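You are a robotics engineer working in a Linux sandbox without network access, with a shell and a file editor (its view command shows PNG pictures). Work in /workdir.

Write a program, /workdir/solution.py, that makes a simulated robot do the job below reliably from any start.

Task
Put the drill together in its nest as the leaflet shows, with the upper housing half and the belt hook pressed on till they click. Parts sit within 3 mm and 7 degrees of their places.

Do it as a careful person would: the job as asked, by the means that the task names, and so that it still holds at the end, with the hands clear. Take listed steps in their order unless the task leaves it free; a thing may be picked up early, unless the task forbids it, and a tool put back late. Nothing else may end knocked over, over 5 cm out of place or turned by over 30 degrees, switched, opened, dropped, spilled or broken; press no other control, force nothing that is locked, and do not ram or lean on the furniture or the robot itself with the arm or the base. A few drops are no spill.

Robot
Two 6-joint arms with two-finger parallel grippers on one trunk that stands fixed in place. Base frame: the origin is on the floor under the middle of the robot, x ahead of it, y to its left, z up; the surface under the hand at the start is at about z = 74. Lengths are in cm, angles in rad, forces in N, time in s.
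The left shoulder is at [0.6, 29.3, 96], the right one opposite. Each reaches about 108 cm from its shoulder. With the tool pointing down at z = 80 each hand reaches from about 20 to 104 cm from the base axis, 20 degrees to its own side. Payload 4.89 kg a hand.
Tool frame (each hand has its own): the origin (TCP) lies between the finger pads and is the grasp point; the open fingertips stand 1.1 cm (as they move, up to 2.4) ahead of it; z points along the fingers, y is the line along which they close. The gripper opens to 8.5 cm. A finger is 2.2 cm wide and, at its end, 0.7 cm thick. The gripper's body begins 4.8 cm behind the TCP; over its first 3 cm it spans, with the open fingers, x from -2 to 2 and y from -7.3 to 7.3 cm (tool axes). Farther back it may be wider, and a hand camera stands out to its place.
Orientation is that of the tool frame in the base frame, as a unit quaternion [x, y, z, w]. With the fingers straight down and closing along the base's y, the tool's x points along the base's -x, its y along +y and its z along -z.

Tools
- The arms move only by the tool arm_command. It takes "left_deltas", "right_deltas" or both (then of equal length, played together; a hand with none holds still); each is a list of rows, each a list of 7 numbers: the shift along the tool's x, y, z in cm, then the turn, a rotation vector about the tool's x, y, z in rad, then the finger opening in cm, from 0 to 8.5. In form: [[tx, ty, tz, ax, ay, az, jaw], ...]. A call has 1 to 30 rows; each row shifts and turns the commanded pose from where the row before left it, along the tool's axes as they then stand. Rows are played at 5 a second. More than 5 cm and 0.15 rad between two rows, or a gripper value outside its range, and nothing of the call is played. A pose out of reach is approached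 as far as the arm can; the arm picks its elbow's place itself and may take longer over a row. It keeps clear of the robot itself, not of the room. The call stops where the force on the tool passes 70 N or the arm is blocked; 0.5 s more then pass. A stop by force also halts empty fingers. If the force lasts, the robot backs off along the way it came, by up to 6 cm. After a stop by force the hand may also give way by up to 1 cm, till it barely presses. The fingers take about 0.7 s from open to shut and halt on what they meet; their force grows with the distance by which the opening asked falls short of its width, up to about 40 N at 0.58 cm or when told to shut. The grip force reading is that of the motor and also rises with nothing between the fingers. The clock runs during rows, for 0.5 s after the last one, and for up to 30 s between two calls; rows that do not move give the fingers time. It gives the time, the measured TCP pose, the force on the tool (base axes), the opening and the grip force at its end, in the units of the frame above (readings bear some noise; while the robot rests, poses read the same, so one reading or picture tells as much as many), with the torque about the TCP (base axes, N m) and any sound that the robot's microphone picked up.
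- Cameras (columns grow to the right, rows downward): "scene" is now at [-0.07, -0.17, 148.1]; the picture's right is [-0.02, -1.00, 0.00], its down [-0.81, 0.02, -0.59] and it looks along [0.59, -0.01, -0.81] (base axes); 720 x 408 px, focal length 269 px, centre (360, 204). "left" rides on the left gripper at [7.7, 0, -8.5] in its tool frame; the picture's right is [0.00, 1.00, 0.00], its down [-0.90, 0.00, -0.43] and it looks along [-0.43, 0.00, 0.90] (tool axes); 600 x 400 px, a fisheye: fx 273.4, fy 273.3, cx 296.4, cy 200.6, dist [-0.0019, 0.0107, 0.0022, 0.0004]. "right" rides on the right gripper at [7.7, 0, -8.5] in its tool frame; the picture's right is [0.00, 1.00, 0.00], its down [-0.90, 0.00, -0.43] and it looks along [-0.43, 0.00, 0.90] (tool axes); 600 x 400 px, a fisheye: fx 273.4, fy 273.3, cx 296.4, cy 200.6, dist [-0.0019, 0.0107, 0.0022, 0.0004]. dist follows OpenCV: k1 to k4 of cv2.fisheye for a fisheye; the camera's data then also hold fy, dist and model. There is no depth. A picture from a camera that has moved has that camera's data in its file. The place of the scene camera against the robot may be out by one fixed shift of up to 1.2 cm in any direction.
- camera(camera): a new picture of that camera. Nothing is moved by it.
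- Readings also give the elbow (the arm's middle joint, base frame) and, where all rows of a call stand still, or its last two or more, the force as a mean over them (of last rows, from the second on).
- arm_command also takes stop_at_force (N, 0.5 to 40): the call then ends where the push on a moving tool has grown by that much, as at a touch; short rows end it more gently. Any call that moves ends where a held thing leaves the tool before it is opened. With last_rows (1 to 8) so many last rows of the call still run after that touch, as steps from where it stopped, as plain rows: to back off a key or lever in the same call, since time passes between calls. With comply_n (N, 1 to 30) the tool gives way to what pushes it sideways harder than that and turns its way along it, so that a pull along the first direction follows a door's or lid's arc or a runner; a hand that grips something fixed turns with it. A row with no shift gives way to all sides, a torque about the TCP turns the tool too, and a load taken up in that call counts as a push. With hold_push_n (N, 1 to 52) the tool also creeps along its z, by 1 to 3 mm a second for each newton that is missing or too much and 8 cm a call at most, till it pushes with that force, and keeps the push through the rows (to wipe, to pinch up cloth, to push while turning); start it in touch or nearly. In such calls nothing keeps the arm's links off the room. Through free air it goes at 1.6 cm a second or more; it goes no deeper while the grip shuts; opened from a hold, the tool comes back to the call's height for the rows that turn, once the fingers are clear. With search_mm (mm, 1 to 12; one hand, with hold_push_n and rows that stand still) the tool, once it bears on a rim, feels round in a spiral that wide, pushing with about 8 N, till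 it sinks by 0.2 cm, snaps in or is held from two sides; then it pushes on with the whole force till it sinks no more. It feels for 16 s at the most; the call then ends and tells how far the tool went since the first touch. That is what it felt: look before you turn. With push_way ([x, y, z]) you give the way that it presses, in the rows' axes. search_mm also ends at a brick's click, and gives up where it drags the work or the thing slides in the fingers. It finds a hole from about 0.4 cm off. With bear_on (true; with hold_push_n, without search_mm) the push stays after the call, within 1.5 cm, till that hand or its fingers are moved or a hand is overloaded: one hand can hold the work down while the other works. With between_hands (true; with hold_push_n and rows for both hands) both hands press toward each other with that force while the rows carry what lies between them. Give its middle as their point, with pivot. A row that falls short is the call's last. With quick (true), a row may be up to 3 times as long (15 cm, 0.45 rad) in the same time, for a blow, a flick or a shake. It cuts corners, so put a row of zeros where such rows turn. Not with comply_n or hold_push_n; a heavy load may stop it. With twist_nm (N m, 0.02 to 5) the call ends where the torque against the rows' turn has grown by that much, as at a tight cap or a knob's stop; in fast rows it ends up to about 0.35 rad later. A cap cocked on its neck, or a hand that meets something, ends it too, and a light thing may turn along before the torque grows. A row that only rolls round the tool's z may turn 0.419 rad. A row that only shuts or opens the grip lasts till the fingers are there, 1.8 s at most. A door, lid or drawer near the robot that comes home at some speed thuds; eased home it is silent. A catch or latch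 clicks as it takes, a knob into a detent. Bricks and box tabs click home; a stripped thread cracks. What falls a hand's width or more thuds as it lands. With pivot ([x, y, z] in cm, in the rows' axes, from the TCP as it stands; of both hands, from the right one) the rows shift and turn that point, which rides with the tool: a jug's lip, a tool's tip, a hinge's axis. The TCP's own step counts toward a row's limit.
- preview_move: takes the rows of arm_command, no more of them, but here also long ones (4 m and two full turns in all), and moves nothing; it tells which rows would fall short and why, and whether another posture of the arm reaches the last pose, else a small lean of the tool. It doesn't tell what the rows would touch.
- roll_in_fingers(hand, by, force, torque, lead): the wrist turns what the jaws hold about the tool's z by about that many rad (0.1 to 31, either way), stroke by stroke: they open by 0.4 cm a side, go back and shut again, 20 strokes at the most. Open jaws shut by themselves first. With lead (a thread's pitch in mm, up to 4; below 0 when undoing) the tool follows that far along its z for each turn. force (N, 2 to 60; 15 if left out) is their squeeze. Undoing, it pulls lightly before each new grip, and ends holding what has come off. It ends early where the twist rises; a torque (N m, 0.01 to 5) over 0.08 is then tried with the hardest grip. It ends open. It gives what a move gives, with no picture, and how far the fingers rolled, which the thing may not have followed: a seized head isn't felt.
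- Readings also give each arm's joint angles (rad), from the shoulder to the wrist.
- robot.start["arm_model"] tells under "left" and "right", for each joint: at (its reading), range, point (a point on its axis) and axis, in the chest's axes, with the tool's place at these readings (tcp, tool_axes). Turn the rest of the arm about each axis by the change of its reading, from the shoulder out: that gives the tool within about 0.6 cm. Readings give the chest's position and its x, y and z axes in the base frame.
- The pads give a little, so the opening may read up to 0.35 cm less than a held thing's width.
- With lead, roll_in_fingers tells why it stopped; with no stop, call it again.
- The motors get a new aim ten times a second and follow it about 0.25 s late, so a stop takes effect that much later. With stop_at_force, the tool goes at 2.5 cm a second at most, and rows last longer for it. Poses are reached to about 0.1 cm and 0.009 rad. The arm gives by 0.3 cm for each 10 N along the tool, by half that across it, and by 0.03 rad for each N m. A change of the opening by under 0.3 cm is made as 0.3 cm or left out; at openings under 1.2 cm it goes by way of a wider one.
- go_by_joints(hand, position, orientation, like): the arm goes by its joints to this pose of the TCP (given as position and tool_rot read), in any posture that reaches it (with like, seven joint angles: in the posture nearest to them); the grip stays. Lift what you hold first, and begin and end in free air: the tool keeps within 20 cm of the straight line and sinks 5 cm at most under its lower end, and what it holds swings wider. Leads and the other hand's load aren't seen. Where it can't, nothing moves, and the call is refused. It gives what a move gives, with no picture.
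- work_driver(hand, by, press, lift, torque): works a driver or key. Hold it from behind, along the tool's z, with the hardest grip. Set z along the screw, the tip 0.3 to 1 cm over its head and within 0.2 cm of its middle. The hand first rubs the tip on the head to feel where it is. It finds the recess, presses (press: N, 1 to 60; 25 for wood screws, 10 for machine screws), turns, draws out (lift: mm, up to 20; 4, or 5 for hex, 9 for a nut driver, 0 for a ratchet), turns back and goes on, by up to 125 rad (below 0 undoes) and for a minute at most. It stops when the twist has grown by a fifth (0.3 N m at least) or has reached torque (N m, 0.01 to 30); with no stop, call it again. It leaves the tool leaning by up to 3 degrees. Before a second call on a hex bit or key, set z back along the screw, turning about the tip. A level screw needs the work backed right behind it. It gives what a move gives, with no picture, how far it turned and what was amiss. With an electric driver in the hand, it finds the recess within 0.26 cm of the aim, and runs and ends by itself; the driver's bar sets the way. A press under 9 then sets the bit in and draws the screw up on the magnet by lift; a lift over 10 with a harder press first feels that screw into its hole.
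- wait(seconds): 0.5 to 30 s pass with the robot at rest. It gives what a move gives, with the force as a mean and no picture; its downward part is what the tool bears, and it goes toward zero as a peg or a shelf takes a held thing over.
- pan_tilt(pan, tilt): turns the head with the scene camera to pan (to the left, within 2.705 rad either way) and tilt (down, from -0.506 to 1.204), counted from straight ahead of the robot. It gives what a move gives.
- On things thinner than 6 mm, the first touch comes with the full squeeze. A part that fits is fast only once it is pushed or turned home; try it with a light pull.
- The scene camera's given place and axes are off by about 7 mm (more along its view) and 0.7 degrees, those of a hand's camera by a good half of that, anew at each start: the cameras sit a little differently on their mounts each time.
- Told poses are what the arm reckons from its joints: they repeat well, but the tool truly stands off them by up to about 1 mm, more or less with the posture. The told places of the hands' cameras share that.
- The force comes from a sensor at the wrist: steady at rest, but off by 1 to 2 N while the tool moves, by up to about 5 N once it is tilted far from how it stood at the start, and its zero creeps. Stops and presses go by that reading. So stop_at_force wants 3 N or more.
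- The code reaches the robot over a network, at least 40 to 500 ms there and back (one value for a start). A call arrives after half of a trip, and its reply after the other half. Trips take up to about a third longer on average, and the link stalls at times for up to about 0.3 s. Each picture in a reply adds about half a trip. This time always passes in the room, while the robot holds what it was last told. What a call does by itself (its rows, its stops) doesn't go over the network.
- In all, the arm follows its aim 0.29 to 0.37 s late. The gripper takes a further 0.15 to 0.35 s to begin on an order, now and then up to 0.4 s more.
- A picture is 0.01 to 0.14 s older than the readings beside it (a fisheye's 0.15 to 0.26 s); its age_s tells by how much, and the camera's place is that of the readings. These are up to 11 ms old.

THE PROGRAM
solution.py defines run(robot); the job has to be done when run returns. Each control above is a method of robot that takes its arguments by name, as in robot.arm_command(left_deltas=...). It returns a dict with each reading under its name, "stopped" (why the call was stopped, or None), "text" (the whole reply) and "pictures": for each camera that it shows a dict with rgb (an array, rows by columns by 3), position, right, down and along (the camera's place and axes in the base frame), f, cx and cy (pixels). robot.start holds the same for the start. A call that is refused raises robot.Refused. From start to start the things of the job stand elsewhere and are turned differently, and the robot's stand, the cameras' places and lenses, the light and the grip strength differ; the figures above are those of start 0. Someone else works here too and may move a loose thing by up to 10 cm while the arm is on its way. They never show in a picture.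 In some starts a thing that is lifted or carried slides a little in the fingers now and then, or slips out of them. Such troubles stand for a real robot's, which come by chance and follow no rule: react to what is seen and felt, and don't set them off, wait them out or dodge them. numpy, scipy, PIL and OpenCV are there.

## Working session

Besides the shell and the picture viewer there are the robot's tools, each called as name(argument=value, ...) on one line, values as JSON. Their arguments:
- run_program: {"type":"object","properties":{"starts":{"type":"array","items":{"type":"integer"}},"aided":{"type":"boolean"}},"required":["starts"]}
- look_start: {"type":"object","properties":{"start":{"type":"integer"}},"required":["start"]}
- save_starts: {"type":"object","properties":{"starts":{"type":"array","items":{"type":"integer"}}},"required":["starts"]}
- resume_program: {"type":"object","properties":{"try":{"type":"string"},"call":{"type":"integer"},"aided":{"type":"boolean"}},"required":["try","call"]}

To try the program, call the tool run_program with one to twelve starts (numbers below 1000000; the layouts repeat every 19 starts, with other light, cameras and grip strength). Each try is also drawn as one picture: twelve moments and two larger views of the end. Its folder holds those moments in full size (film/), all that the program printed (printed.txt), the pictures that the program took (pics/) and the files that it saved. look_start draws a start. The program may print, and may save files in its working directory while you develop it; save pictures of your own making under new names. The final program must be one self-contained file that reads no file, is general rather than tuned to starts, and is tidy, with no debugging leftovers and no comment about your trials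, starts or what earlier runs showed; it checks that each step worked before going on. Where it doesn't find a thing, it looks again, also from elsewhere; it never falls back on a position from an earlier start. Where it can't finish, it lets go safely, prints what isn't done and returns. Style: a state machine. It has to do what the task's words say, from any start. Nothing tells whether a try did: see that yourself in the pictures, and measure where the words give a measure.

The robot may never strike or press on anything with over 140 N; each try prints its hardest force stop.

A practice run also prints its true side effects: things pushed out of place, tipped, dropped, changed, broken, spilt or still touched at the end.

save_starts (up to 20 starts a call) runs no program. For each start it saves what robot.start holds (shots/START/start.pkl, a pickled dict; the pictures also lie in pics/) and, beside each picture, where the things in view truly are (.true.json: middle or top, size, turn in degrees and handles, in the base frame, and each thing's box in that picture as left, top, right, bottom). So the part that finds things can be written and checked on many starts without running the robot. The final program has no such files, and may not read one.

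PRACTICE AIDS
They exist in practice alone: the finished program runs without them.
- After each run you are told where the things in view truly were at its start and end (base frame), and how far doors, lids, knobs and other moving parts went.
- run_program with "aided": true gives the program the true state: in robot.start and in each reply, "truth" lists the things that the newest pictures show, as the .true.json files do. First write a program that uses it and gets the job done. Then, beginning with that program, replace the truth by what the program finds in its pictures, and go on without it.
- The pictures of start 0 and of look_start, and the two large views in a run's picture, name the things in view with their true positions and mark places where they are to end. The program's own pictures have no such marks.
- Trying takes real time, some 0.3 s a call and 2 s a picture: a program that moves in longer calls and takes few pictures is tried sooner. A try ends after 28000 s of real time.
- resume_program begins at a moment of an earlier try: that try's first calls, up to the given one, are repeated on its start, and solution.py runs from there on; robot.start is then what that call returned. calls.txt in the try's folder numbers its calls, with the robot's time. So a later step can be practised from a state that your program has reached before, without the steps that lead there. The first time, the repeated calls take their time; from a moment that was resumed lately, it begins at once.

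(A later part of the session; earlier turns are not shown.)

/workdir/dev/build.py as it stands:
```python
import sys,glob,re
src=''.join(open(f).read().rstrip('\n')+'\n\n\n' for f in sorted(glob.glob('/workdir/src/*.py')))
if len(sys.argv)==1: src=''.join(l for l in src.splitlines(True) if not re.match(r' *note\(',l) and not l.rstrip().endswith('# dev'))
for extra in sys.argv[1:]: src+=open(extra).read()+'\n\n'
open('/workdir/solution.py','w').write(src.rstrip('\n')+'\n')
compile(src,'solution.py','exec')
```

```bash
cd /workdir; dev/tr.sh 044 150 | grep -v "survey\|pressed\|in hand drive\|other arm\|did not arrive"; grep "pushed gear\|seat gear" runs/044*/trace.txt | cut -c1-200; cd dev; python fin.py 044; cat tr.sh; cat fin.py
```

```text
044_start211
291 pushed gear at=[-0.    1.08  2.89] force=[ 0.  -0.3  0.1] | e-t[-0.08 -0.04 -0.11] t1
305 relook reversi distance=0.15 angle=0.11 quality=0.54 share=1.00 | e-t[-0.22 -0.05 -0.05] t0
313 in hand reversi moved=[-0.    0.   -0.01] turned=[-0.  0.  0.] quality=0.32 | e-t[-0.23 -0.08 -0.05] t1
319 touch reversi left=1.82 stopped=True force=[-0.3 -0.5 -0.2]
320 search reversi off=[ 0.01 -0.28 -0.07] 
332 seat drive off=[-0.22 -0.02 -0.02] angle=0.36 q=0.55 q2=0.55 | e-t[-0.07  0.08  0.03] t11
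385 touch belt left=0.31 stopped=True force=[-0.6  0.7  1.6]
## The drill is put together.
044_start213
275 pushed gear at=[-0.04  0.62  3.14] force=[0.6 1.4 0.4] | e-t[ 0.01  0.17 -0.04] t0
334 in hand upper moved=[-0.   -0.01  0.16] turned=[-0.2  2.1  0.1] quality=0.69 | e-t[ 0.01  0.09 -0.16] t0
372 touch belt left=0.21 stopped=True force=[-0.3  1.3  1.7]
## The drill is put together.
044_start214
 29 relook motor distance=0.14 angle=0.41 quality=0.46 share=0.97 | e-t[ 0.15 -0.1  -0.  ] t0
243 pushed gear at=[0.   0.57 3.12] force=[-0.1  0.7  0.3] | e-t[ 0.09  0.02 -0.05] t0
257 relook reversi distance=0.17 angle=0.28 quality=0.52 share=0.96 | e-t[-0.08  0.   -0.04] t0
268 in hand reversi moved=[-0.04  0.   -0.16] turned=[-0.  0.  0.] quality=0.34 | e-t[-0.13 -0.    0.07] t1
306 touch upper left=0.22 stopped=True force=[-0.2 -0.4  1.1]
## The drill is put together.
044_start215
 48 touch lamp left=0.22 stopped=True force=[ 0.2 -0.5  0.7]
214 in hand motor moved=[-0.    0.    0.36] turned=[ 0. -0.  0.] quality=0.67 | e-t[ 0.02 -0.02 -0.08] t1
312 pushed gear at=[0.03 1.13 2.91] force=[ 0.3 -1.3  0.2] | e-t[-0.04  0.02  0.02] t0
370 in hand upper moved=[-0.   -0.16  0.6 ] turned=[1.1 1.7 3.2] quality=0.70 | e-t[0.01 0.   0.  ] t2
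## The drill is put together.
044_start216
301 pushed gear at=[-0.05  1.13  2.97] force=[0.4 0.1 0.3] | e-t[ 0.12 -0.06 -0.01] t0
324 in hand reversi moved=[-0.    0.   -0.16] turned=[-0. -0.  0.] quality=0.39 | e-t[ 0.1  -0.05  0.28] t0
328 touch reversi left=0.22 stopped=True force=[ 0.3 -0.4  2.2]
## The drill is put together.
runs/044_start211/trace.txt:291 pushed gear at=[-0.    1.08  2.89] force=[ 0.  -0.3  0.1] | e-t[-0.08 -0.04 -0.11] t1
runs/044_start211/trace.txt:299 seat gear off=[ 0.01 -0.1  -0.04] angle=0.32 q=0.51 q2=0.51 | e-t[-0.12 -0.09 -0.03] t0
runs/044_start211/trace.txt:332 seat gear off=[-0.02 -0.13 -0.08] angle=0.23 q=0.62 q2=0.62 | e-t[-0.13 -0.04 -0.08] t0
runs/044_start213/trace.txt:275 pushed gear at=[-0.04  0.62  3.14] force=[0.6 1.4 0.4] | e-t[ 0.01  0.17 -0.04] t0
runs/044_start213/trace.txt:283 seat gear off=[-0.01 -0.03 -0.08] angle=0.51 q=0.56 q2=0.56 | e-t[ 0.05  0.14 -0.08] t0
runs/044_start213/trace.txt:319 seat gear off=[ 0.   -0.05 -0.01] angle=0.24 q=0.48 q2=0.48 | e-t[-0.02  0.11 -0.01] t0
runs/044_start214/trace.txt:243 pushed gear at=[0.   0.57 3.12] force=[-0.1  0.7  0.3] | e-t[ 0.09  0.02 -0.05] t0
runs/044_start214/trace.txt:251 seat gear off=[-0.02 -0.02 -0.04] angle=0.72 q=0.86 q2=0.86 | e-t[ 0.06 -0.03 -0.03] t0
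runs/044_start214/trace.txt:285 seat gear off=[ 0.03 -0.05 -0.02] angle=0.44 q=0.63 q2=0.63 | e-t[-0.05 -0.03 -0.02] t0
runs/044_start215/trace.txt:312 pushed gear at=[0.03 1.13 2.91] force=[ 0.3 -1.3  0.2] | e-t[-0.04  0.02  0.02] t0
runs/044_start215/trace.txt:320 seat gear off=[-0.03 -0.04 -0.04] angle=0.34 q=0.60 q2=0.60 | e-t[-0.01  0.05 -0.04] t0
runs/044_start215/trace.txt:353 seat gear off=[ 0.03 -0.03 -0.05] angle=0.25 q=0.62 q2=0.62 | e-t[-0.09 -0.01 -0.05] t0
runs/044_start216/trace.txt:301 pushed gear at=[-0.05  1.13  2.97] force=[0.4 0.1 0.3] | e-t[ 0.12 -0.06 -0.01] t0
runs/044_start216/trace.txt:309 seat gear off=[-0.03 -0.01 -0.06] angle=0.91 q=0.58 q2=0.58 | e-t[ 0.13 -0.05 -0.06] t0
runs/044_start216/trace.txt:340 seat gear off=[-0.02 -0.05 -0.01] angle=0.22 q=0.67 q2=0.67 | e-t[ 0.04 -0.05 -0.01] t0
044_start211 395  lower[60.0, 8.7, 77.1] y-90.0 | drive [-0.1 -0.2 -0.1] t0 y0 | termi [-0.2 -0.2 -0.1] t0 y-1 | gear  [ 0.1 -0.2 -0.1] t0 y0
044_start213 382  lower[80.0, -1.2, 77.1] y-90.0
044_start214 347  lower[80.0, 3.8, 77.1] y-90.0 | drive [ 0.1 -0.2 -0.1] t0 y0 | belt  [-0.1 -0.1 -0. ] t0 y0
044_start215 416  lower[60.0, -16.2, 77.1] y-90.0 | drive [ 0.2 -0.2 -0. ] t0 y0 | gear  [ 0.1 -0.2 -0.1] t0 y0
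044_start216 404  lower[70.0, 8.8, 77.1] y-90.0 | drive [ 0.3 -0.2 -0. ] t0 y0
#!/usr/bin/env python
import sys,glob,re
W=int(sys.argv[2]) if len(sys.argv)>2 else 170
def vec(l,k):
    m=re.search(k+r'=?\[([^\]]*)\]',l); return [abs(float(x)) for x in m.group(1).split()] if m else [0]
def num(l,k): return float(re.search(k+r'=(\S+)',l).group(1))
for f in sorted(glob.glob(f'/workdir/runs/{sys.argv[1]}*/trace.txt')):
    print(f.split('/')[-2])
    for l in open(f):
        l=l.rstrip(); t=l.split()[1] if len(l.split())>1 else ''
        if t in('choose','entry','grasp','prepress') or 'it sank' in l and 'STOP' in l or l.endswith(': in place') or l.startswith('   NEW') : continue
        if t in('measure','survey','relook') and num(l,'quality')>.55 and max(vec(l,'e-t'))<.3: continue
        if t=='base' and max(vec(l,'moved'))<.15: continue
        if t=='in' and max(vec(l,'moved'))<.15 and max(vec(l,'turned'))<2 and max(vec(l,'e-t'))<.22: continue
        if t=='seat' and num(l,'angle')<3 and max(vec(l,'off'))<.17 and num(l,'q2')>.35: continue
        if t=='touch' and (abs(num(l,'left'))<.2 or 'drive' in l and num(l,'left')<0): continue
        if t=='search': l=l.split('|')[0]
        if l.startswith('PROF'): continue
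        print(l.replace('; the commanded pose is now the measured one','')[:W])
"""last true pose of each part against its place in the lower half"""
from lib import *
P=drill_parts()
for pre in sys.argv[1:]:
  for r in sorted(glob.glob(f'/workdir/runs/{pre}*/views.pkl')):
    run=r.split('/')[-2]; L=logs(run)
    if not L: continue
    last={}
    for l in L:
        for n,t in l['truth'].items():
            if n not in last or last[n][0]!=t: last[n]=(t,l['truth'].get('lower housing half'),l['n'])
    s=''
    for p in P:
        if p.name not in last: s+=f' {p.name[:5]}:?'; continue
        t,lo,n=last[p.name]
        H=shift(*lo['centre'])@turn('z',lo['yaw'])@shift(*-P[0].shape.middle)
        d=carry(inverse(H),np.array(t['centre']))-carry(p.goal,p.shape.middle)
        tilt=min(t['tilt'],180-t['tilt']) if 'drive' not in p.name else 0
        yaw=(t['yaw']-lo['yaw']+90)%180-90
        if p is P[0]: s+=f" lower{t['centre']} y{t['yaw']}"
        elif np.linalg.norm(d)>.2 or tilt>2 or abs(yaw)>2: s+=f" | {p.name[:5]} {d.round(1)} t{tilt} y{yaw:.0f}"
    print(run,L[-1]['n'],s)
```

View /workdir/runs/044_start214/film.png

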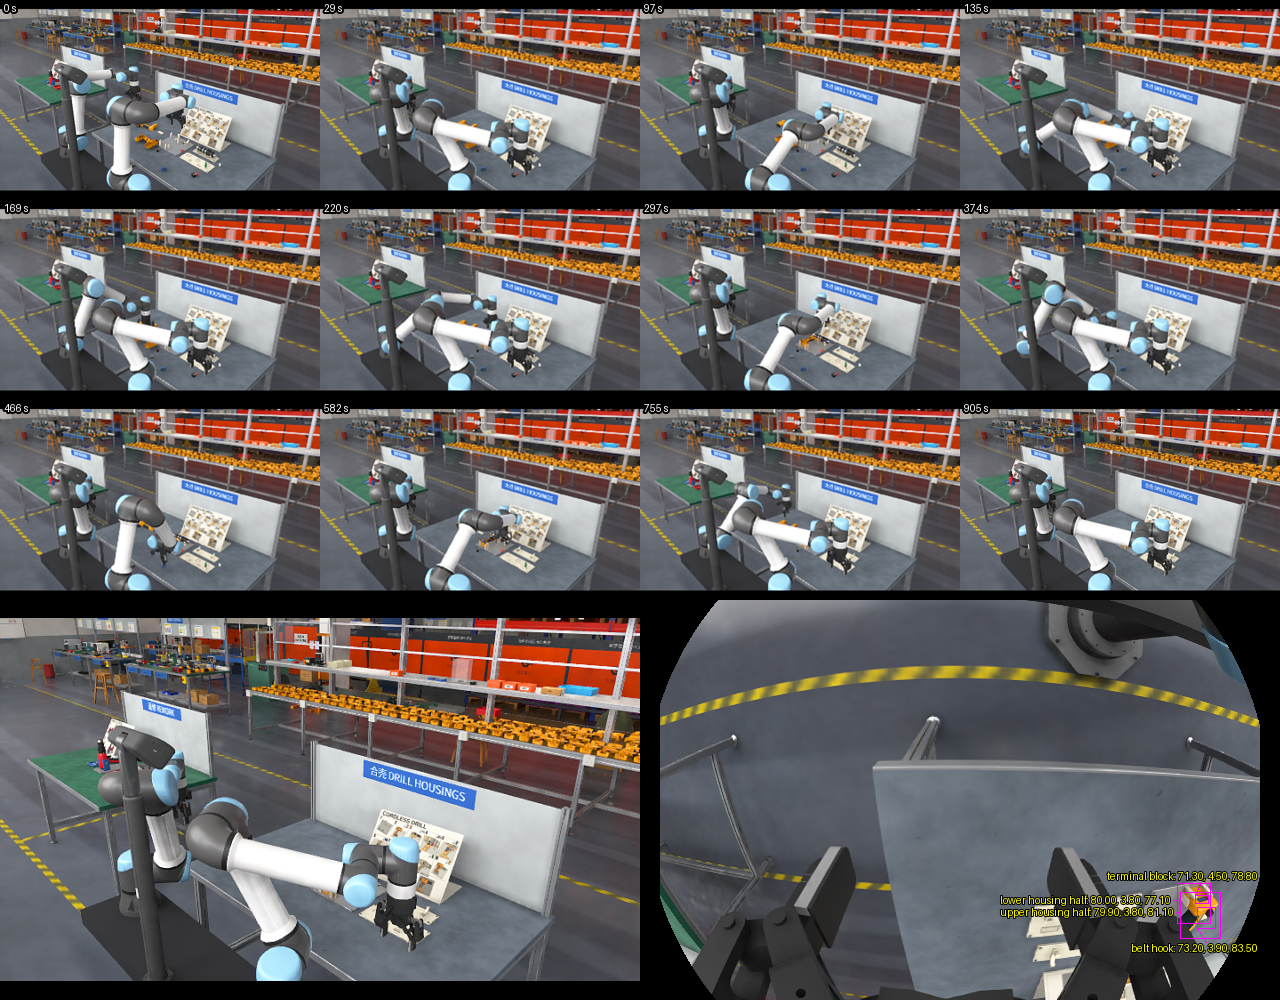

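```bash
cd /workdir; python dev/build.py; wc solution.py; python -m pyflakes solution.py 2>&1 | head; awk 'length>120{print FILENAME": "FNR": "length}' solution.py; grep -n "note(\|# dev\|truth\|open(\|pickle" solution.py; cat src/a_geometry.py; sed -n '60,$p' src/c_vision.py
```

```text
  2385  13525 115437 solution.py
python3.13: No module named pyflakes
"""Puts a cordless drill together in its nest, with two arms and their hand cameras.

Models of the fixtures and the parts are fitted to the pictures. A state machine (Job, at
the end) then takes the leaflet's steps in turn, and checks each one before it goes on.
"""

import enum
import functools
import itertools

import cv2
import numpy as np
from scipy.spatial.transform import Rotation

# ----------------------------------------------------------------------------
# Geometry. Lengths are in cm; a pose is a 4 x 4 matrix.
# ----------------------------------------------------------------------------

UP = np.array([0.0, 0.0, 1.0])
TABLE = 74.0


def unit(v):
    v = np.asarray(v, float)
    return v / (np.linalg.norm(v, axis=-1, keepdims=True) + 1e-12)


def pose_of(position=(0, 0, 0), rotation=None):
    pose = np.eye(4)
    pose[:3, 3] = position
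    if rotation is not None:
        pose[:3, :3] = rotation
    return pose


def shift(x=0.0, y=0.0, z=0.0):
    return pose_of((x, y, z))


def turn(axis, degrees):
    """The turn about a coordinate axis ("x", "y" or "z") as a pose."""
    i = "xyz".index(axis)
    j, k = (i + 1) % 3, (i + 2) % 3
    cos, sin = np.cos(np.radians(degrees)), np.sin(np.radians(degrees))
    pose = np.eye(4)
    pose[j, j], pose[j, k], pose[k, j], pose[k, k] = cos, -sin, sin, cos
    return pose


def spin(vector):
    return Rotation.from_rotvec(vector).as_matrix()


def inverse(pose):
    return np.linalg.inv(pose)


def carry(pose, points):
    """The points moved by a pose, or by each of a stack of poses."""
    points = np.asarray(points)
    if pose.ndim == 2:
        return points @ pose[:3, :3].T + pose[:3, 3]
    return points @ pose[:, :3, :3].transpose(0, 2, 1) + pose[:, None, :3, 3]


def nudged(pose, step):
    """The pose shifted by step[:3] and turned about its origin by step[3:]."""
    return pose_of(pose[:3, 3] + step[:3], spin(step[3:]) @ pose[:3, :3])


def step_between(old, new):
    """The step that nudges one pose into another."""
    change = Rotation.from_matrix(new[:3, :3] @ old[:3, :3].T)
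    return np.r_[new[:3, 3] - old[:3, 3], change.as_rotvec()]


def apart(a, b):
    """The distance and the angle in degrees between two poses."""
    step = step_between(a, b)
    return np.linalg.norm(step[:3]), np.degrees(np.linalg.norm(step[3:]))


def between(a, b, count):
    """Evenly spaced poses from a to b, without a."""
    step = step_between(a, b)
    return [nudged(a, step * (i + 1) / count) for i in range(count)]


def heading(vector):
    return np.degrees(np.arctan2(vector[1], vector[0]))


def levelled(pose, height):
    return shift(*pose[:2, 3], height) @ turn("z", heading(pose[:3, 0]))


def leeway(xy, z, tilt, yaw):
    """Standard deviations of a step, with the angles given in degrees."""
    return np.r_[xy, xy, z, np.radians([tilt, tilt, yaw])]


# ----------------------------------------------------------------------------
# Shapes: unions of convex solids, with the edges and colours that they show.
# ----------------------------------------------------------------------------

class Solid:
    """A convex solid between two rings of corners."""

    def __init__(self, low, high, colour, smooth=False, shown=True, rings=(True, True)):
        low, high = np.array(low, float), np.array(high, float)
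        self.colour, self.shown = colour, shown
        self.corners = np.vstack([low, high])
        count = len(low)
        self.faces = [low, high] + [
            np.array([low[i - 1], low[i], high[i], high[i - 1]]) for i in range(count)]
        middle = self.corners.mean(0)
        normals = unit([np.cross(f, np.roll(f, -1, 0)).sum(0) for f in self.faces])
        centres = np.array([f.mean(0) for f in self.faces])
        self.normals = normals * np.sign(((centres - middle) * normals).sum(1))[:, None]
        self.offsets = (centres * self.normals).sum(1)
        self.edges = []
        for i in range(count):
            side, beside = self.normals[2 + i], self.normals[2 + (i + 1) % count]
            self.edges.append((low[i], high[i], side, beside, smooth))
            self.edges += [(ring[i - 1], ring[i], self.normals[end], side, False)
                           for end, ring in enumerate((low, high)) if rings[end]]


def prism(outline, start, end, colour, axis=2, **kind):
    """A convex outline drawn out along a coordinate axis."""
    outline = np.array(outline, float)
    return Solid(np.insert(outline, axis, start, 1), np.insert(outline, axis, end, 1),
                 colour, **kind)


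def rectangle(xs, ys):
    return [(xs[0], ys[0]), (xs[1], ys[0]), (xs[1], ys[1]), (xs[0], ys[1])]


def box(xs, ys, zs, colour, **kind):
    return prism(rectangle(xs, ys), *zs, colour, **kind)


def about(half, middle=0.0):
    return middle - half, middle + half


def circle(radius, middle=(0, 0), count=16):
    angles = (np.arange(count) + 0.5) * 2 * np.pi / count
    return np.c_[np.cos(angles), np.sin(angles)] * radius + middle


def cone(xs, radii, colour, middle=(0, 0), **kind):
    """A round piece along the x axis."""
    rings = [np.insert(circle(r, middle, 24), 0, x, 1) for x, r in zip(xs, radii)]
    return Solid(*rings, colour, smooth=True, **kind)


def line(points, z=None, closed=False, facing=UP):
    """Edges along a line that is seen from one side."""
    points = np.array(points, float)
    if z is not None:
        points = np.insert(points, 2, z, 1)
    facing = np.array(facing, float)
    ends = np.roll(points, -1, 0)
    pairs = list(zip(points, ends))[:None if closed else -1]
    return [(a, b, facing, facing, False) for a, b in pairs]


def strip(points, width, z):
    """The two edges of a wall's top, from its middle line."""
    points = np.array(points, float)
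    normals = unit(np.diff(points, axis=0))[:, ::-1] * [1, -1]
    before, after = np.vstack([normals[:1], normals]), np.vstack([normals, normals[-1:]])
    mitres = (before + after) / (1 + (before * after).sum(1, keepdims=True))
    return line(points + mitres * width / 2, z) + line(points - mitres * width / 2, z)


def frame(xs, ys, width, z):
    """The edges of the top of a rectangular wall, from its inside."""
    outer = rectangle(np.add(xs, (-width, width)), np.add(ys, (-width, width)))
    return line(rectangle(xs, ys), z, True) + line(outer, z, True)


def loft(axis, stations, power, colours, seams=(), base=0.0, **kind):
    """A shell over the plane z = base, through arches given as (place along the axis,
    from, to, height). Only the arches named in seams show as edges."""
    angles = np.linspace(0, np.pi, 11)
    across = np.sign(np.cos(angles)) * abs(np.cos(angles)) ** (2 / power)
    rise = abs(np.sin(angles)) ** (2 / power)
    arches = [np.insert(np.c_[(a + b + (b - a) * across) / 2, base + height * rise], axis, place, 1)
              for place, a, b, height in stations]
    return [Solid(arches[i], arches[i + 1], colour, smooth=True,
                  rings=(i in seams, i + 1 in seams and i + 2 == len(arches)), **kind)
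            for i, colour in enumerate(colours)]


class Shape:
    """Solids and further lines, sampled into edge points and surface points."""

    def __init__(self, solids, lines=(), spacing=0.2, patch=None):
        self.solids, self.spacing = solids, spacing
        most = max(len(s.offsets) for s in solids)
        self.planes = np.zeros((len(solids), most, 4))
        self.planes[:, :, 3] = -1e3
        for planes, solid in zip(self.planes, solids):
            planes[:len(solid.offsets)] = np.c_[solid.normals, -solid.offsets]
        self.corners = np.vstack([s.corners for s in solids])
        self.low, self.high = self.corners.min(0), self.corners.max(0)
        self.middle = (self.low + self.high) / 2
        self.radius = np.linalg.norm(self.corners, axis=1).max()
        self.colours = sorted({s.colour for s in solids})
        self._sample_edges(lines, spacing)
        self._sample_surface(patch or 1.5 * spacing)
        self.probes = np.vstack([self.corners, self.points, self.skin])
        self._trace_faces()

    def depths(self, points):
        """How far each point is outside each solid (below 0: inside)."""
        flat = self.planes.reshape(-1, 4)
        heights = points @ flat[:, :3].T + flat[:, 3]
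        return heights.reshape(len(points), *self.planes.shape[:2]).max(2)

    def gap_to(self, points, most):
        """How near the nearest of the points is, up to `most`."""
        near = points[((points > self.low - most) & (points < self.high + most)).all(1)]
        return min(self.depths(near).min(), most) if len(near) else most

    def _sample_edges(self, lines, spacing):
        edges = [(*e, i) for i, s in enumerate(self.solids) if s.shown for e in s.edges]
        edges += [(*e, -1) for e in lines]
        starts, ends, first, second, smooth, owner = map(np.array, zip(*edges))
        self.segments = np.stack([starts, ends], 1)  # dev
        lengths = np.linalg.norm(ends - starts, axis=1)
        counts = np.round(lengths / spacing).astype(int).clip(1)
        index = np.repeat(np.arange(len(edges)), counts)
        share = np.concatenate([(np.arange(n) + 0.5) / n for n in counts])
        points = starts[index] + share[:, None] * (ends - starts)[index]
        bare = self.depths(points + 0.02 * unit(first + second)[index]).min(1) > 0
        keep = (bare | (owner[index] < 0)) & (lengths[index] > 0.12)
        self.index, self.share, self.points = index[keep], share[keep], points[keep]
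        self.tangents = unit(ends - starts)[self.index]
        self.first, self.second = first[self.index], second[self.index]
        self.smooth, self.owner = smooth[self.index], owner[self.index]

    def _sample_surface(self, patch):
        rows = []
        for solid in self.solids:
            for face, normal in zip(solid.faces, solid.normals):
                sides = np.roll(face, -1, 0) - face
                along = unit(sides[np.linalg.norm(sides, axis=1).argmax()])
                axes = np.array([along, np.cross(normal, along)])
                flat = (face - face[0]) @ axes.T
                low, size = flat.min(0), np.ptp(flat, axis=0)
                counts = np.round(size / patch).astype(int).clip(1)
                cells = np.indices(counts).reshape(2, -1).T + 0.5
                points = face[0] + (low + cells * size / counts) @ axes
                within = (points @ solid.normals.T - solid.offsets).max(1) < 0.01
                rows += [(*p, *normal, size.prod() / counts.prod(),
                          self.colours.index(solid.colour)) for p in points[within]]
        rows = np.array(rows)
        rows = rows[self.depths(rows[:, :3] + 0.005 * rows[:, 3:6]).min(1) > 0]
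        self.skin, self.skin_normals = rows[:, :3], rows[:, 3:6]
        self.skin_areas, self.skin_colours = rows[:, 6], rows[:, 7].astype(int)

    def _trace_faces(self):
        outlines, self.face_planes, self.face_colours = [], [], []
        for solid in self.solids:
            for face, normal, offset in zip(solid.faces, solid.normals, solid.offsets):
                outlines.append(np.vstack([
                    np.linspace(a, b, int(np.linalg.norm(b - a) / 1.5) + 1, endpoint=False)
                    for a, b in zip(face, np.roll(face, -1, 0))]))
                self.face_planes.append(np.r_[normal, -offset])
                self.face_colours.append(solid.colour)
        self.face_points, self.face_planes = np.vstack(outlines), np.array(self.face_planes)
        self.face_starts = np.cumsum([0] + [len(o) for o in outlines])

    def hides(self, points, eye, margin=0.0):
        """Which points a solid hides from the eye, all in the shape's frame."""
        if not len(points):
            return np.zeros(0, bool)
        flat = self.planes.reshape(-1, 4).astype(np.float32)
        near = points.astype(np.float32) @ flat[:, :3].T + (flat[:, 3] + 0.015 - margin)
        far = np.float32(eye) @ flat[:, :3].T + (flat[:, 3] + 0.015 - margin)
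        slope = near - far
        crossing = near / np.where(abs(slope) < 1e-6, 1e-6, slope)
        size = (len(points), *self.planes.shape[:2])
        enter = np.where(near > 0, np.where(far > 0, 2, crossing), 0).reshape(size).max(2)
        leave = np.where(far > 0, crossing, 1).reshape(size).min(2)
        return (enter < leave).any(1)

    def edges_seen(self, eye):
        """The indices of the edge points that show from the eye."""
        sight = unit(eye - self.points)
        a, b = (sight * self.first).sum(1), (sight * self.second).sum(1)
        seen = np.flatnonzero(np.where(self.smooth, a * b < 0, np.maximum(a, b) > 0.03))
        solid = self.owner[seen] >= 0
        hidden = np.zeros(len(seen), bool)
        hidden[solid] = self.hides(self.points[seen[solid]], eye)
        hidden[~solid] = self.hides(self.points[seen[~solid]], eye, -0.12)
        return seen[~hidden]

    def skin_seen(self, eye):
        """The surface points that show from the eye: indices and apparent areas."""
        facing = (unit(eye - self.skin) * self.skin_normals).sum(1)
        seen = np.flatnonzero(facing > 0.1)
        seen = seen[~self.hides(self.skin[seen] + 0.01 * self.skin_normals[seen], eye)]
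        return seen, facing[seen] * self.skin_areas[seen]

    def marks(self, eye, count=None):
        """Rows of point, weight and colour for what shows from the eye: the surface
        points, the edge points, and points a little further along those edges."""
        skin, areas = self.skin_seen(eye)
        edges = self.edges_seen(eye)
        lengths = self.spacing * np.linalg.norm(
            np.cross(self.tangents[edges], unit(eye - self.points[edges])), axis=1)
        if count:
            (skin, areas), (edges, lengths) = (
                (index[np.searchsorted(np.cumsum(weights), (np.arange(count) + 0.5) / count * weights.sum())],
                 np.full(count, weights.sum() / count)) if len(index) else (np.zeros(count, int), np.zeros(count))
                for index, weights in ((skin, areas), (edges, lengths)))
        return [np.float32(rows) for rows in (
            np.c_[self.skin[skin], areas, self.skin_colours[skin]], np.c_[self.points[edges], lengths],
            self.points[edges] + 0.05 * self.tangents[edges])]

    @functools.lru_cache(maxsize=None)
    def marks_towards(self, direction):
        count = 48 if self.radius < 5 else 128
        return self.marks(self.middle + unit(direction) * (15 + 1.5 * self.radius), count)
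    def local_rays(self):
        """The direction of each pixel in the camera's frame."""
        if self.mount.rays is None:
            flat = (np.indices(self.rgb.shape[1::-1]).T - self.centre) / self.focal
            bent = np.linalg.norm(flat, axis=-1, keepdims=True) + 1e-9
            angle, k = bent, self.distortion
            for _ in range(6):
                square = angle * angle
                angle = bent / (1 + square * (k[0] + square * (k[1] + square * (k[2] + square * k[3]))))
            self.mount.rays = np.float32(np.concatenate([flat / bent * np.sin(angle), np.cos(angle)], -1))
        return self.mount.rays

    @staticmethod
    def sample(image, pixels, blend=cv2.INTER_LINEAR):
        """The image's values at an array of pixels; 0 outside the image."""
        flat = pixels.reshape(-1, 2).astype(np.float32)
        count = len(flat)
        grid = np.zeros((count // 512 + 1, 512, 2), np.float32)
        grid.reshape(-1, 2)[:count] = flat
        values = cv2.remap(image, grid, None, blend)
        return values.reshape(-1, *image.shape[2:])[:count].reshape(pixels.shape[:-1] + image.shape[2:])

    def remembered(self, key, make):
        if key not in self.cache:
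            self.cache[key] = make()
        return self.cache[key]

    def lit(self):
        """The mask of pixels within the lens's circle."""
        def make():
            mask = np.zeros(self.rgb.shape[:2], np.uint8)
            cv2.circle(mask, tuple(int(c) for c in self.centre), 296, 1, -1)
            mask[:2] = mask[-2:] = mask[:, :2] = mask[:, -2:] = 0
            return mask
        return self.remembered("lit", make)

    def outline(self, solids, pose, grow):
        """The mask of pixels that the solids cover."""
        mask = np.zeros(self.rgb.shape[:2], np.uint8)
        for solid in solids:
            ends = np.array([e[:2] for e in solid.edges])
            points = np.concatenate([ends[:, 0] + t * (ends[:, 1] - ends[:, 0]) for t in (0, 0.5, 1)])
            pixels = self.pixels(carry(pose, points)).clip(-2000, 2000)
            cv2.fillConvexPoly(mask, cv2.convexHull(np.int32(pixels * 8)), 1, shift=3)
        return cv2.dilate(mask, np.ones((2 * grow + 1,) * 2, np.uint8))

    def free(self):
        """The mask of pixels that the hand does not cover."""
        def make():
            return self.lit() & (1 - self.outline(hand_solids(self.opening), self.tool, 2))
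        return self.remembered(("free", self.mount.pose.round(2).tobytes()), make)

    def gradients(self, blur):
        """The gradients of brightness and of two colour differences, along u and v."""
        def make():
            image = cv2.GaussianBlur(self.rgb.astype(np.float32) @ OPPONENT.T, (0, 0), blur)
            return [cv2.Scharr(image, -1, *way) / 32 for way in ((1, 0), (0, 1))]
        return self.remembered(("gradients", blur), make)

    def edge_fields(self):
        """The cosine and sine of twice the gradient's direction, fading off the edges."""
        def make():
            gu, gv = self.gradients(0.7)
            cos, sin = (gu * gu - gv * gv).sum(2), 2 * (gu * gv).sum(2)
            ridge = cv2.dilate(np.hypot(cos, sin), np.ones((3, 3), np.uint8)) + 16
            return cos / ridge, sin / ridge
        return self.remembered("edges", make)

    def edge_strength(self, pixels, normals, blur):
        """How strong an edge across the given normals is at the pixels."""
        gu, gv = (self.sample(g, pixels) for g in self.gradients(blur))
        nu, nv = normals[..., :1].astype(np.float32), normals[..., 1:].astype(np.float32)
        across, along = gu * nu + gv * nv, gv * nu - gu * nv
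        return np.sqrt((across * across - along * along).sum(-1).clip(0))


class Body:
    """A shape at a pose in the base frame, or in the tool frame if it is held."""

    def __init__(self, shape, pose, held=False, name=None):
        self.shape, self.pose, self.held, self.name = shape, np.array(pose), held, name

    def pose_in(self, view):
        return view.tool @ self.pose if self.held else self.pose

    @property
    def position(self):
        return self.pose[:3, 3]

    @property
    def middle(self):
        return carry(self.pose, self.shape.middle)

    def lowest(self):
        return carry(self.pose, self.shape.corners)[:, 2].min()


def unhidden(view, points, others):
    """Which points in the base frame none of the other bodies hides in the view."""
    clear = np.ones(len(points), bool)
    eye = view.eye
    sight = unit(points - eye)
    for other in others:
        pose = other.pose_in(view)
        towards = pose[:3, 3] - eye
        near = clear & (np.linalg.norm(np.cross(sight, towards), axis=1) < other.shape.radius)
        if near.any():
            back = inverse(pose)
            clear[near] = ~other.shape.hides(carry(back, points[near]), carry(back, eye))
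    return clear


def edges_in_view(view, body, others=()):
    """The indices of the body's edge points that the view shows."""
    pose = body.pose_in(view)
    seen = body.shape.edges_seen(carry(inverse(pose), view.eye))
    points = carry(pose, body.shape.points[seen])
    mask = view.lit() if body.name == "fingers" else view.free()
    inside = view.sample(mask, view.pixels(points), cv2.INTER_NEAREST) > 0
    seen, points = seen[inside], points[inside]
    return seen[unhidden(view, points, [o for o in others if o is not body])]


def edge_geometry(view, pose, shape, seen):
    """For edge points: their places, pixels, normals in the picture, and the
    gradient in space of their pixel along that normal."""
    points = carry(pose, shape.points[seen])
    moved = view.pixels(points + np.vstack([np.zeros(3), 0.01 * np.eye(3)])[:, None])
    slopes = (moved[1:] - moved[0]) / 0.01
    tangents = np.einsum("nk,knj->nj", shape.tangents[seen] @ pose[:3, :3].T, slopes)
    normals = unit(tangents)[:, ::-1] * [1, -1]
    return points, moved[0], normals, np.einsum("knj,nj->nk", slopes, normals)


def edge_offsets(view, pixels, normals, reach):
    """How far along each normal the likeliest edge lies, and how sure that is."""
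    blur = 0.7 if reach < 5 else 1.2
    step = max(0.5, reach / 12)
    along = np.arange(-reach - step, reach + 1.5 * step, step)
    strength = view.edge_strength(pixels[:, None] + along[:, None] * normals[:, None],
                                  normals[:, None], blur)
    before, middle, after = strength[:, :-2], strength[:, 1:-1], strength[:, 2:]
    peak = (middle >= before) & (middle > after)
    merit = peak * middle / (middle + 12) * np.exp(-(along[1:-1] / reach) ** 2)
    best = merit.argmax(1)
    rows = np.arange(len(best))
    a, b, c = before[rows, best], middle[rows, best], after[rows, best]
    offsets = along[1:-1][best] + step * 0.5 * (a - c) / np.minimum(a - 2 * b + c, -1e-6)
    return offsets, peak[rows, best] * b * b / (b * b + 25)


def fit(views, bodies, leeways, reaches=(4, 3, 2, 2, 1.5), others=(), mounts=(), priors=None):
    """Move the bodies, and the given camera mounts, till their edges lie on those in
    the views. leeways and priors tell how far each body may be from which pose."""
    priors = priors or [b.pose.copy() for b in bodies]
    spread = np.concatenate(list(leeways) + [leeway(0.6, 0.6, 0.7, 0.7)] * len(mounts))
    stiffness = 1 / np.maximum(spread, 1e-5) ** 2
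    seen = {}
    for round_, reach in enumerate(reaches):
        rows, misses, weights = [], [], []
        for (i, body), (j, view) in itertools.product(enumerate(bodies), enumerate(views)):
            if round_ % 3 == 0:
                seen[i, j] = edges_in_view(view, body, list(others) + list(bodies))
            if len(seen[i, j]) < 4:
                continue
            pose = body.pose_in(view)
            points, pixels, normals, slopes = edge_geometry(view, pose, body.shape, seen[i, j])
            offsets, sure = edge_offsets(view, pixels, normals, reach)
            row = np.zeros((len(points), len(spread)))
            frame = view.tool[:3, :3] if body.held else np.eye(3)
            row[:, 6 * i:6 * i + 6] = np.c_[slopes @ frame, np.cross(points - pose[:3, 3], slopes) @ frame]
            if view.mount in mounts:
                k = 6 * (len(bodies) + list(mounts).index(view.mount))
                frame = view.told[:3, :3]
                row[:, k:k + 6] = -np.c_[slopes @ frame, np.cross(points - view.eye, slopes) @ frame]
            rows.append(row)
            misses.append(offsets)
            weights.append(sure * 0.5)
        if not rows:
            return
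        rows, misses, weights = np.vstack(rows), np.concatenate(misses), np.concatenate(weights)
        drift = np.concatenate([step_between(p, b.pose) for p, b in zip(priors, bodies)]
                               + [step_between(np.eye(4), m.pose) for m in mounts])
        step = np.zeros(len(spread))
        for scale in (0.7 * reach, 0.4 * reach, 0.3 * reach):
            weight = weights / (1 + ((misses - rows @ step) / scale) ** 2) ** 2
            step = np.linalg.solve((rows.T * weight) @ rows + np.diag(stiffness),
                                   rows.T @ (weight * misses) - stiffness * drift)
        for thing, change in zip(list(bodies) + list(mounts), step.reshape(-1, 6)):
            thing.pose = nudged(thing.pose, change)
```

```bash
cd /workdir; cat src/d_search.py; cat dev/build.py
```

```text
# ----------------------------------------------------------------------------
# Searching the pictures for things.
# ----------------------------------------------------------------------------

# Colours relative to the mat on the table, as logarithms: brightness and its spread,
# red over green, green over blue, and the spreads of saturation and of hue.
COLOURS = {
    "table": (-0.05, 0.2, 0.0, 0.0, 0.018, 0.018),
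    "glow": (-0.3, 0.3, 0.08, 0.07, 0.07, 0.025),
    "plate": (0.12, 0.23, 0.06, 0.06, 0.022, 0.022),
    "cream": (0.42, 0.27, 0.1, 0.16, 0.04, 0.02),
    "paper": (0.55, 0.25, 0.08, 0.11, 0.05, 0.03),
    "white": (0.52, 0.24, 0.08, 0.09, 0.035, 0.022),
    "metal": (-0.08, 0.38, 0.07, 0.06, 0.03, 0.024),
    "black": (-0.85, 0.24, 0.06, 0.05, 0.03, 0.028),
    "dark": (-0.72, 0.22, -0.01, 0.03, 0.07, 0.07),
    "yellow": (0.17, 0.3, 0.13, 0.38, 0.17, 0.04),
    "gold": (-0.4, 0.3, -0.05, -0.1, 0.3, 0.12),
    "blue": (-0.15, 0.24, -0.36, -0.35, 0.16, 0.06),
    "green": (-0.48, 0.35, -0.36, 0.3, 0.22, 0.11),
    "ember": (-0.15, 0.26, 0.8, 0.58, 0.28, 0.1),
    "red": (-0.35, 0.26, 1.12, 0.16, 0.33, 0.07),
    "orange": (-0.25, 0.45, 0.49, 1.35, 0.55, 0.13),
}


def likelihood(tints, colour):
    """The logarithm of how likely each pixel's tint is for a colour."""
    light, light_spread, a, b, along, across = COLOURS[colour]
    u, v = map(float, unit((a + 1e-6, b)))
    da, db = tints[1] - a, tints[2] - b
    square = (((tints[0] - light) / light_spread) ** 2 + ((da * u + db * v) / along) ** 2
              + ((db * u - da * v) / across) ** 2)
    return -5 * np.log1p(square / 7) - float(np.log(light_spread * along * across))


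def grown(image, pixels):
    return cv2.dilate(image, np.ones((2 * pixels + 1,) * 2, np.uint8))


def broad(signs, pixels):
    """What is left of a map of signs without the patches narrower than so many pixels."""
    disc = cv2.getStructuringElement(cv2.MORPH_ELLIPSE, (int(pixels) | 1,) * 2)
    return cv2.morphologyEx(cv2.blur(np.float32(signs), (3, 3)).clip(0), cv2.MORPH_OPEN, disc)


class Backdrop:
    """What a view would show if only the known bodies were there. A wary one leaves
    out the leaflet, whose pictures look like the parts."""

    def __init__(self, view, bodies, wary=True):
        self.view = view
        faces, planes, colours = self.draw(bodies)
        rays = view.local_rays() @ np.float32(view.camera[:3, :3].T)
        planes = np.float32(np.c_[planes[:, :3], planes[:, :3] @ view.eye + planes[:, 3]])[faces]
        slopes = np.minimum(np.einsum("ijk,ijk->ij", planes[..., :3], rays), -1e-3)
        self.ranges = -planes[..., 3] / slopes * view.free()
        names, labels = np.unique(colours, return_inverse=True)
        masks = {name: np.uint8(labels == i)[faces] for i, name in enumerate(names)}
        masks["glow"] = masks["table"] & grown(masks.get("orange", masks["table"] * 0), 30)
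        mat = (masks["table"] & view.free() > 0) & (self.ranges < 1.8 * (view.eye[2] - TABLE))
        logs = np.log(cv2.GaussianBlur(np.float32(view.rgb), (0, 0), 0.6) + 10)
        logs -= np.median(logs[mat if mat.sum() > 500 else view.free() > 0][::7], axis=0)
        self.tints = logs.mean(2), logs[..., 0] - logs[..., 1], logs[..., 1] - logs[..., 2]
        self.plain = np.float32(view.free() & (1 - grown(masks.get("paper", masks["table"] * 0) * wary, 6)))
        self.seams = np.float32(grown(faces, 2) != cv2.erode(faces, np.ones((5, 5), np.uint8)))
        self.busy = cv2.GaussianBlur(np.hypot(*view.edge_fields()) ** 2 * (1 - self.seams), (0, 0), 2)
        self.trays = masks.get("cream", 0) & view.free() > 0
        self.expected = np.full(faces.shape, -1, np.float32)
        for name in COLOURS:
            usual = grown(masks[name], 2) * (1.2 - 2 * self.busy).clip(0, 1) if name in masks else 0
            self.expected = np.maximum(self.expected, likelihood(self.tints, name) - 3 * (1 - usual))

    def draw(self, bodies):
        """The image of face numbers, with each face's plane and colour."""
        view, found = self.view, []
        for body in bodies:
            shape, pose = body.shape, body.pose_in(view)
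            points = carry(pose, shape.face_points)
            pixels = np.int32(view.pixels(points).clip(-2000, 2000) * 8)
            planes = shape.face_planes @ inverse(pose)
            for i in np.flatnonzero(planes @ np.r_[view.eye, 1] > 0):
                span = slice(*shape.face_starts[i:i + 2])
                found.append((points[span, 2].max() + 0.1 * planes[i, 2], pixels[span], planes[i],
                              shape.face_colours[i]))
        found.sort(key=lambda face: face[0])
        faces = np.zeros(view.rgb.shape[:2], np.uint16)
        for number, face in enumerate(found, 1):
            cv2.fillPoly(faces, [face[1]], number, shift=3)
        return faces, np.array([np.r_[UP, -TABLE]] + [f[2] for f in found]), ["table"] + [f[3] for f in found]

    def hints(self, colour, window=np.s_[:, :]):
        """From -1 to 1: how much better a colour explains each pixel than the backdrop."""
        odds = likelihood([t[window] for t in self.tints], colour) - self.expected[window]
        if colour == "white" and self.trays.any():
            # An overexposed tray falls short of white in its blue alone.
            blue = cv2.GaussianBlur(np.float32(self.view.rgb[..., 2]), (0, 0), 0.8)
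            beyond = blue[window] - min(np.percentile(blue[self.trays], 96) + 2, 249)
            odds = np.where(self.trays[window], np.maximum(odds, 0.8 * beyond), odds)
        return np.float32(np.tanh(odds / 2.5) * self.plain[window])

    def small_hints(self, colour, pixels):
        """The hints without those of broad patches, such as glare."""
        hints = self.hints(colour)
        return (hints - 1.3 * broad(hints, pixels)).clip(-1)

    def edges(self, window=np.s_[:, :]):
        """The edges as two fields, the cosine and sine of twice their direction."""
        weights = self.plain[window] * (1 - 0.6 * self.seams[window])
        return [field[window] * weights for field in self.view.edge_fields()]


class Evidence:
    """The signs of a shape around a place in one view."""

    def __init__(self, backdrop, shape, place, reach):
        self.view, self.shape = backdrop.view, shape
        distance = np.linalg.norm(place - self.view.eye)
        self.scale = self.view.focal[0] / distance
        half = 1.3 * self.scale * reach + 4
        size = np.array(self.view.rgb.shape[1::-1])
        middle = self.view.pixels(place)
        self.low = np.int32(middle - half).clip(0, size - 8)
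        high = np.int32(middle + half).clip(self.low + 8, size)
        window = np.s_[self.low[1]:high[1], self.low[0]:high[0]]
        self.maps = backdrop.edges(window) + [
            backdrop.small_hints(c, 2 * self.scale)[window] if c == "white" else backdrop.hints(c, window)
            for c in shape.colours]
        self.ranges = np.pad((backdrop.ranges * backdrop.plain)[window][1:-1, 1:-1], 1)
        self.blur, self.soft_maps = None, None

    def blurred(self, blur):
        """The maps, blurred by a length in space; edges keep their height."""
        if blur != self.blur:
            sigma = max(blur * self.scale, 0.6)
            maps = np.array([cv2.GaussianBlur(m, (0, 0), sigma) for m in self.maps])
            maps[:2] *= np.hypot(sigma, 0.9) / 0.9
            maps[:2] /= np.maximum(np.hypot(*maps[:2]), 1)
            self.blur, self.soft_maps = blur, maps.reshape(len(maps), -1)
        return self.soft_maps

    def measure(self, poses, marks, blur):
        """For each pose: the colour signs and the area in sight, the edge signs and
        the length of edge in sight, and the whole area."""
        local = np.float32(inverse(self.view.camera) @ poses)
        maps, looked_up = self.blurred(blur), []
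        for rows in marks:
            points = carry(local, rows[..., :3])
            pixels = self.view.image_of(points)
            cells = np.int32(pixels + 0.5 - self.low).clip(0, np.array(self.ranges.shape[::-1]) - 1)
            cells = cells[..., 1] * self.ranges.shape[1] + cells[..., 0]
            distances = np.sqrt(np.einsum("...k,...k", points, points))
            looked_up.append((pixels, cells, distances < self.ranges.ravel()[cells] + 0.3 + 2 * blur))
        (_, skin, skin_shown), (starts, edge, edge_shown), (ends, _, _) = looked_up
        areas, lengths = marks[0][..., 3] * skin_shown, marks[1][..., 3] * edge_shown
        du, dv = np.moveaxis(ends - starts, -1, 0)
        along = (maps[0][edge] * (dv * dv - du * du) - maps[1][edge] * 2 * du * dv) / (du * du + dv * dv + 1e-9)
        colour = maps[2 + np.int32(marks[0][..., 4]), skin]
        sums = colour * areas, areas, along * lengths, lengths, marks[0][..., 3]
        return np.array([s.sum(-1) for s in sums])

    def roughly(self, poses, blur):
        sights = np.einsum("nji,nj->ni", poses[:, :3, :3], self.view.eye - poses[:, :3, 3]) - self.shape.middle
        keys, which = np.unique(np.int8(np.round(4 * unit(sights))), axis=0, return_inverse=True)
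        marks = zip(*(self.shape.marks_towards(tuple(key)) for key in keys))
        return self.measure(poses, [np.array(rows)[which.ravel()] for rows in marks], blur)

    def exactly(self, pose):
        marks = self.shape.marks(carry(inverse(pose), self.view.eye))
        return self.measure(pose[None], [rows[None] for rows in marks], 0.0)[:, 0]


class Match:
    """How well a pose of a shape agrees with the evidence."""

    def __init__(self, pose, evidence):
        self.pose = pose
        weights = unit([e.scale for e in evidence]) ** 2
        sums = weights @ np.array([e.exactly(pose) for e in evidence])
        self.merit = merit(evidence[0].shape, sums)
        colour, area, edges, length, whole = sums
        self.share = area / (whole + 0.01)
        self.edges = edges / (length + 1)
        self.quality = 0.5 * colour / (area + 0.3) + self.edges


def merit(shape, sums):
    colour, _, edges, length, _ = sums
    return colour + (0.3 + 0.04 * shape.radius) * (edges - 0.15 * length)


def beyond_doubt(matches):
    """Whether the first of some matches is a clear one, with no rival elsewhere."""
    if not matches:
        return False
    best = matches[0]
    rivals = [match for match in matches if apart(match.pose, best.pose)[0] > 3 and match.merit > 0.7 * best.merit]
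    return best.quality > 0.4 and best.merit > 2.8 and best.share > 0.5 and not rivals


def nudged_all(poses, steps):
    moved = poses.copy()
    moved[:, :3, 3] += steps[:, :3]
    moved[:, :3, :3] = spin(steps[:, 3:]) @ poses[:, :3, :3]
    return moved


def best_distinct(shape, poses, merits, count, distance):
    """The best poses that differ from each other."""
    half = (shape.high - shape.low) / 2
    corners = carry(poses, shape.middle + half * np.array([[1, 1, 1], [1, -1, -1], [-1, 1, -1]]))
    left, chosen = np.argsort(-merits), []
    while len(left) and len(chosen) < count:
        chosen.append(left[0])
        left = left[np.linalg.norm(corners[left] - corners[left[0]], axis=2).max(1) > distance]
    return poses[chosen]


def coarseness(shape):
    return 0.17 + 0.03 * np.linalg.norm(shape.high - shape.low)


def locate(shape, guesses, backdrops, others, freedom):
    """The best match of a shape near the guessed poses. freedom tells how far its
    height and lean may be from the guesses."""
    middles = carry(guesses, shape.middle[None])[:, 0]
    place = middles.mean(0)
    radius = np.linalg.norm(shape.high - shape.low) / 2
    reach = radius + np.linalg.norm(middles - place, axis=1).max() + 0.5
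    evidence = [Evidence(b, shape, place, reach) for b in backdrops]
    weights = unit([e.scale for e in evidence]) ** 2

    def merits(poses, blur):
        return np.concatenate([
            sum(w * merit(shape, e.roughly(poses[i:i + 1500], blur)) for w, e in zip(weights, evidence))
            for i in range(0, len(poses), 1500)])

    random = np.random.default_rng(0)
    blur, poses = coarseness(shape), guesses
    for count in (16, 8, 4):
        poses = best_distinct(shape, poses, merits(poses, blur), count, 2.5 * blur)
        spread = np.minimum(freedom, 1.2 * blur * np.repeat([1, 1.2 / radius], 3))
        for _ in range(3):
            steps = random.normal(size=(len(poses), 36, 6)) * spread
            tried = merits(nudged_all(np.repeat(poses, 36, 0), steps.reshape(-1, 6)), blur)
            best = np.argsort(-tried.reshape(-1, 36), axis=1)[:, :5, None]
            poses = nudged_all(poses, np.take_along_axis(steps, best, 1).mean(1))
            poses[:, 2, 3] += (TABLE - 0.1 - carry(poses, shape.corners)[..., 2].min(1)).clip(0)
        blur /= 2
    matches = []
    for pose in best_distinct(shape, poses, merits(poses, blur), 3, 4 * blur):
        body = Body(shape, pose)
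        first = np.clip(3 * blur * max(e.scale for e in evidence), 3, 12)
        fit([b.view for b in backdrops], [body], [np.minimum(freedom, leeway(4 * blur, 4 * blur, 6, 6))],
            np.geomspace(first, 1.5, 6), others)
        matches.append(Match(body.pose, evidence))
    return max(matches, key=lambda match: match.merit)


def likely_places(shape, backdrops, plane, count):
    """Where on a plane over the bench the colours and edges of a shape gather."""
    size = np.sort(shape.high - shape.low)[1:].prod() ** 0.5
    cell = 0.25 + size / 30
    grid = carry(plane, np.stack(np.meshgrid(*(np.arange(*span, cell) for span in BENCH), [0]), -1)[:, :, 0])
    total, weight = np.zeros(grid.shape[:2]), 1e-6
    for backdrop in backdrops:
        view = backdrop.view
        signs = np.max([backdrop.hints(c) for c in shape.colours], axis=0).clip(0)
        signs += backdrop.busy
        pixels, distances = view.pixels(grid), np.linalg.norm(grid - view.eye, axis=2)
        shown = view.sample(backdrop.ranges * backdrop.plain, pixels, cv2.INTER_NEAREST) > distances - 0.5
        total += view.sample(cv2.GaussianBlur(signs, (0, 0), 1), pixels) * shown / distances ** 3
        weight += shown / distances ** 3
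    signs = total / weight - broad(total / weight, 1.6 * size / cell)
    near, far = (cv2.GaussianBlur(signs, (0, 0), share * size / cell) for share in (0.3, 0.8))
    signs = np.float32(near - far)
    peaks = np.argwhere(signs == grown(signs, int(0.5 * size / cell) + 1))
    return [grid[i, j] for i, j in peaks[np.argsort(-signs[tuple(peaks.T)])[:count]]]
import sys,glob,re
src=''.join(open(f).read().rstrip('\n')+'\n\n\n' for f in sorted(glob.glob('/workdir/src/*.py')))
if len(sys.argv)==1: src=''.join(l for l in src.splitlines(True) if not re.match(r' *note\(',l) and not l.rstrip().endswith('# dev'))
for extra in sys.argv[1:]: src+=open(extra).read()+'\n\n'
open('/workdir/solution.py','w').write(src.rstrip('\n')+'\n')
compile(src,'solution.py','exec')
```

```bash
cd /workdir; cp solution.py dev/prod_v1.py; md5sum solution.py
```

```text
afef3e29eace4e2a62b656a34734dadf  solution.py
```

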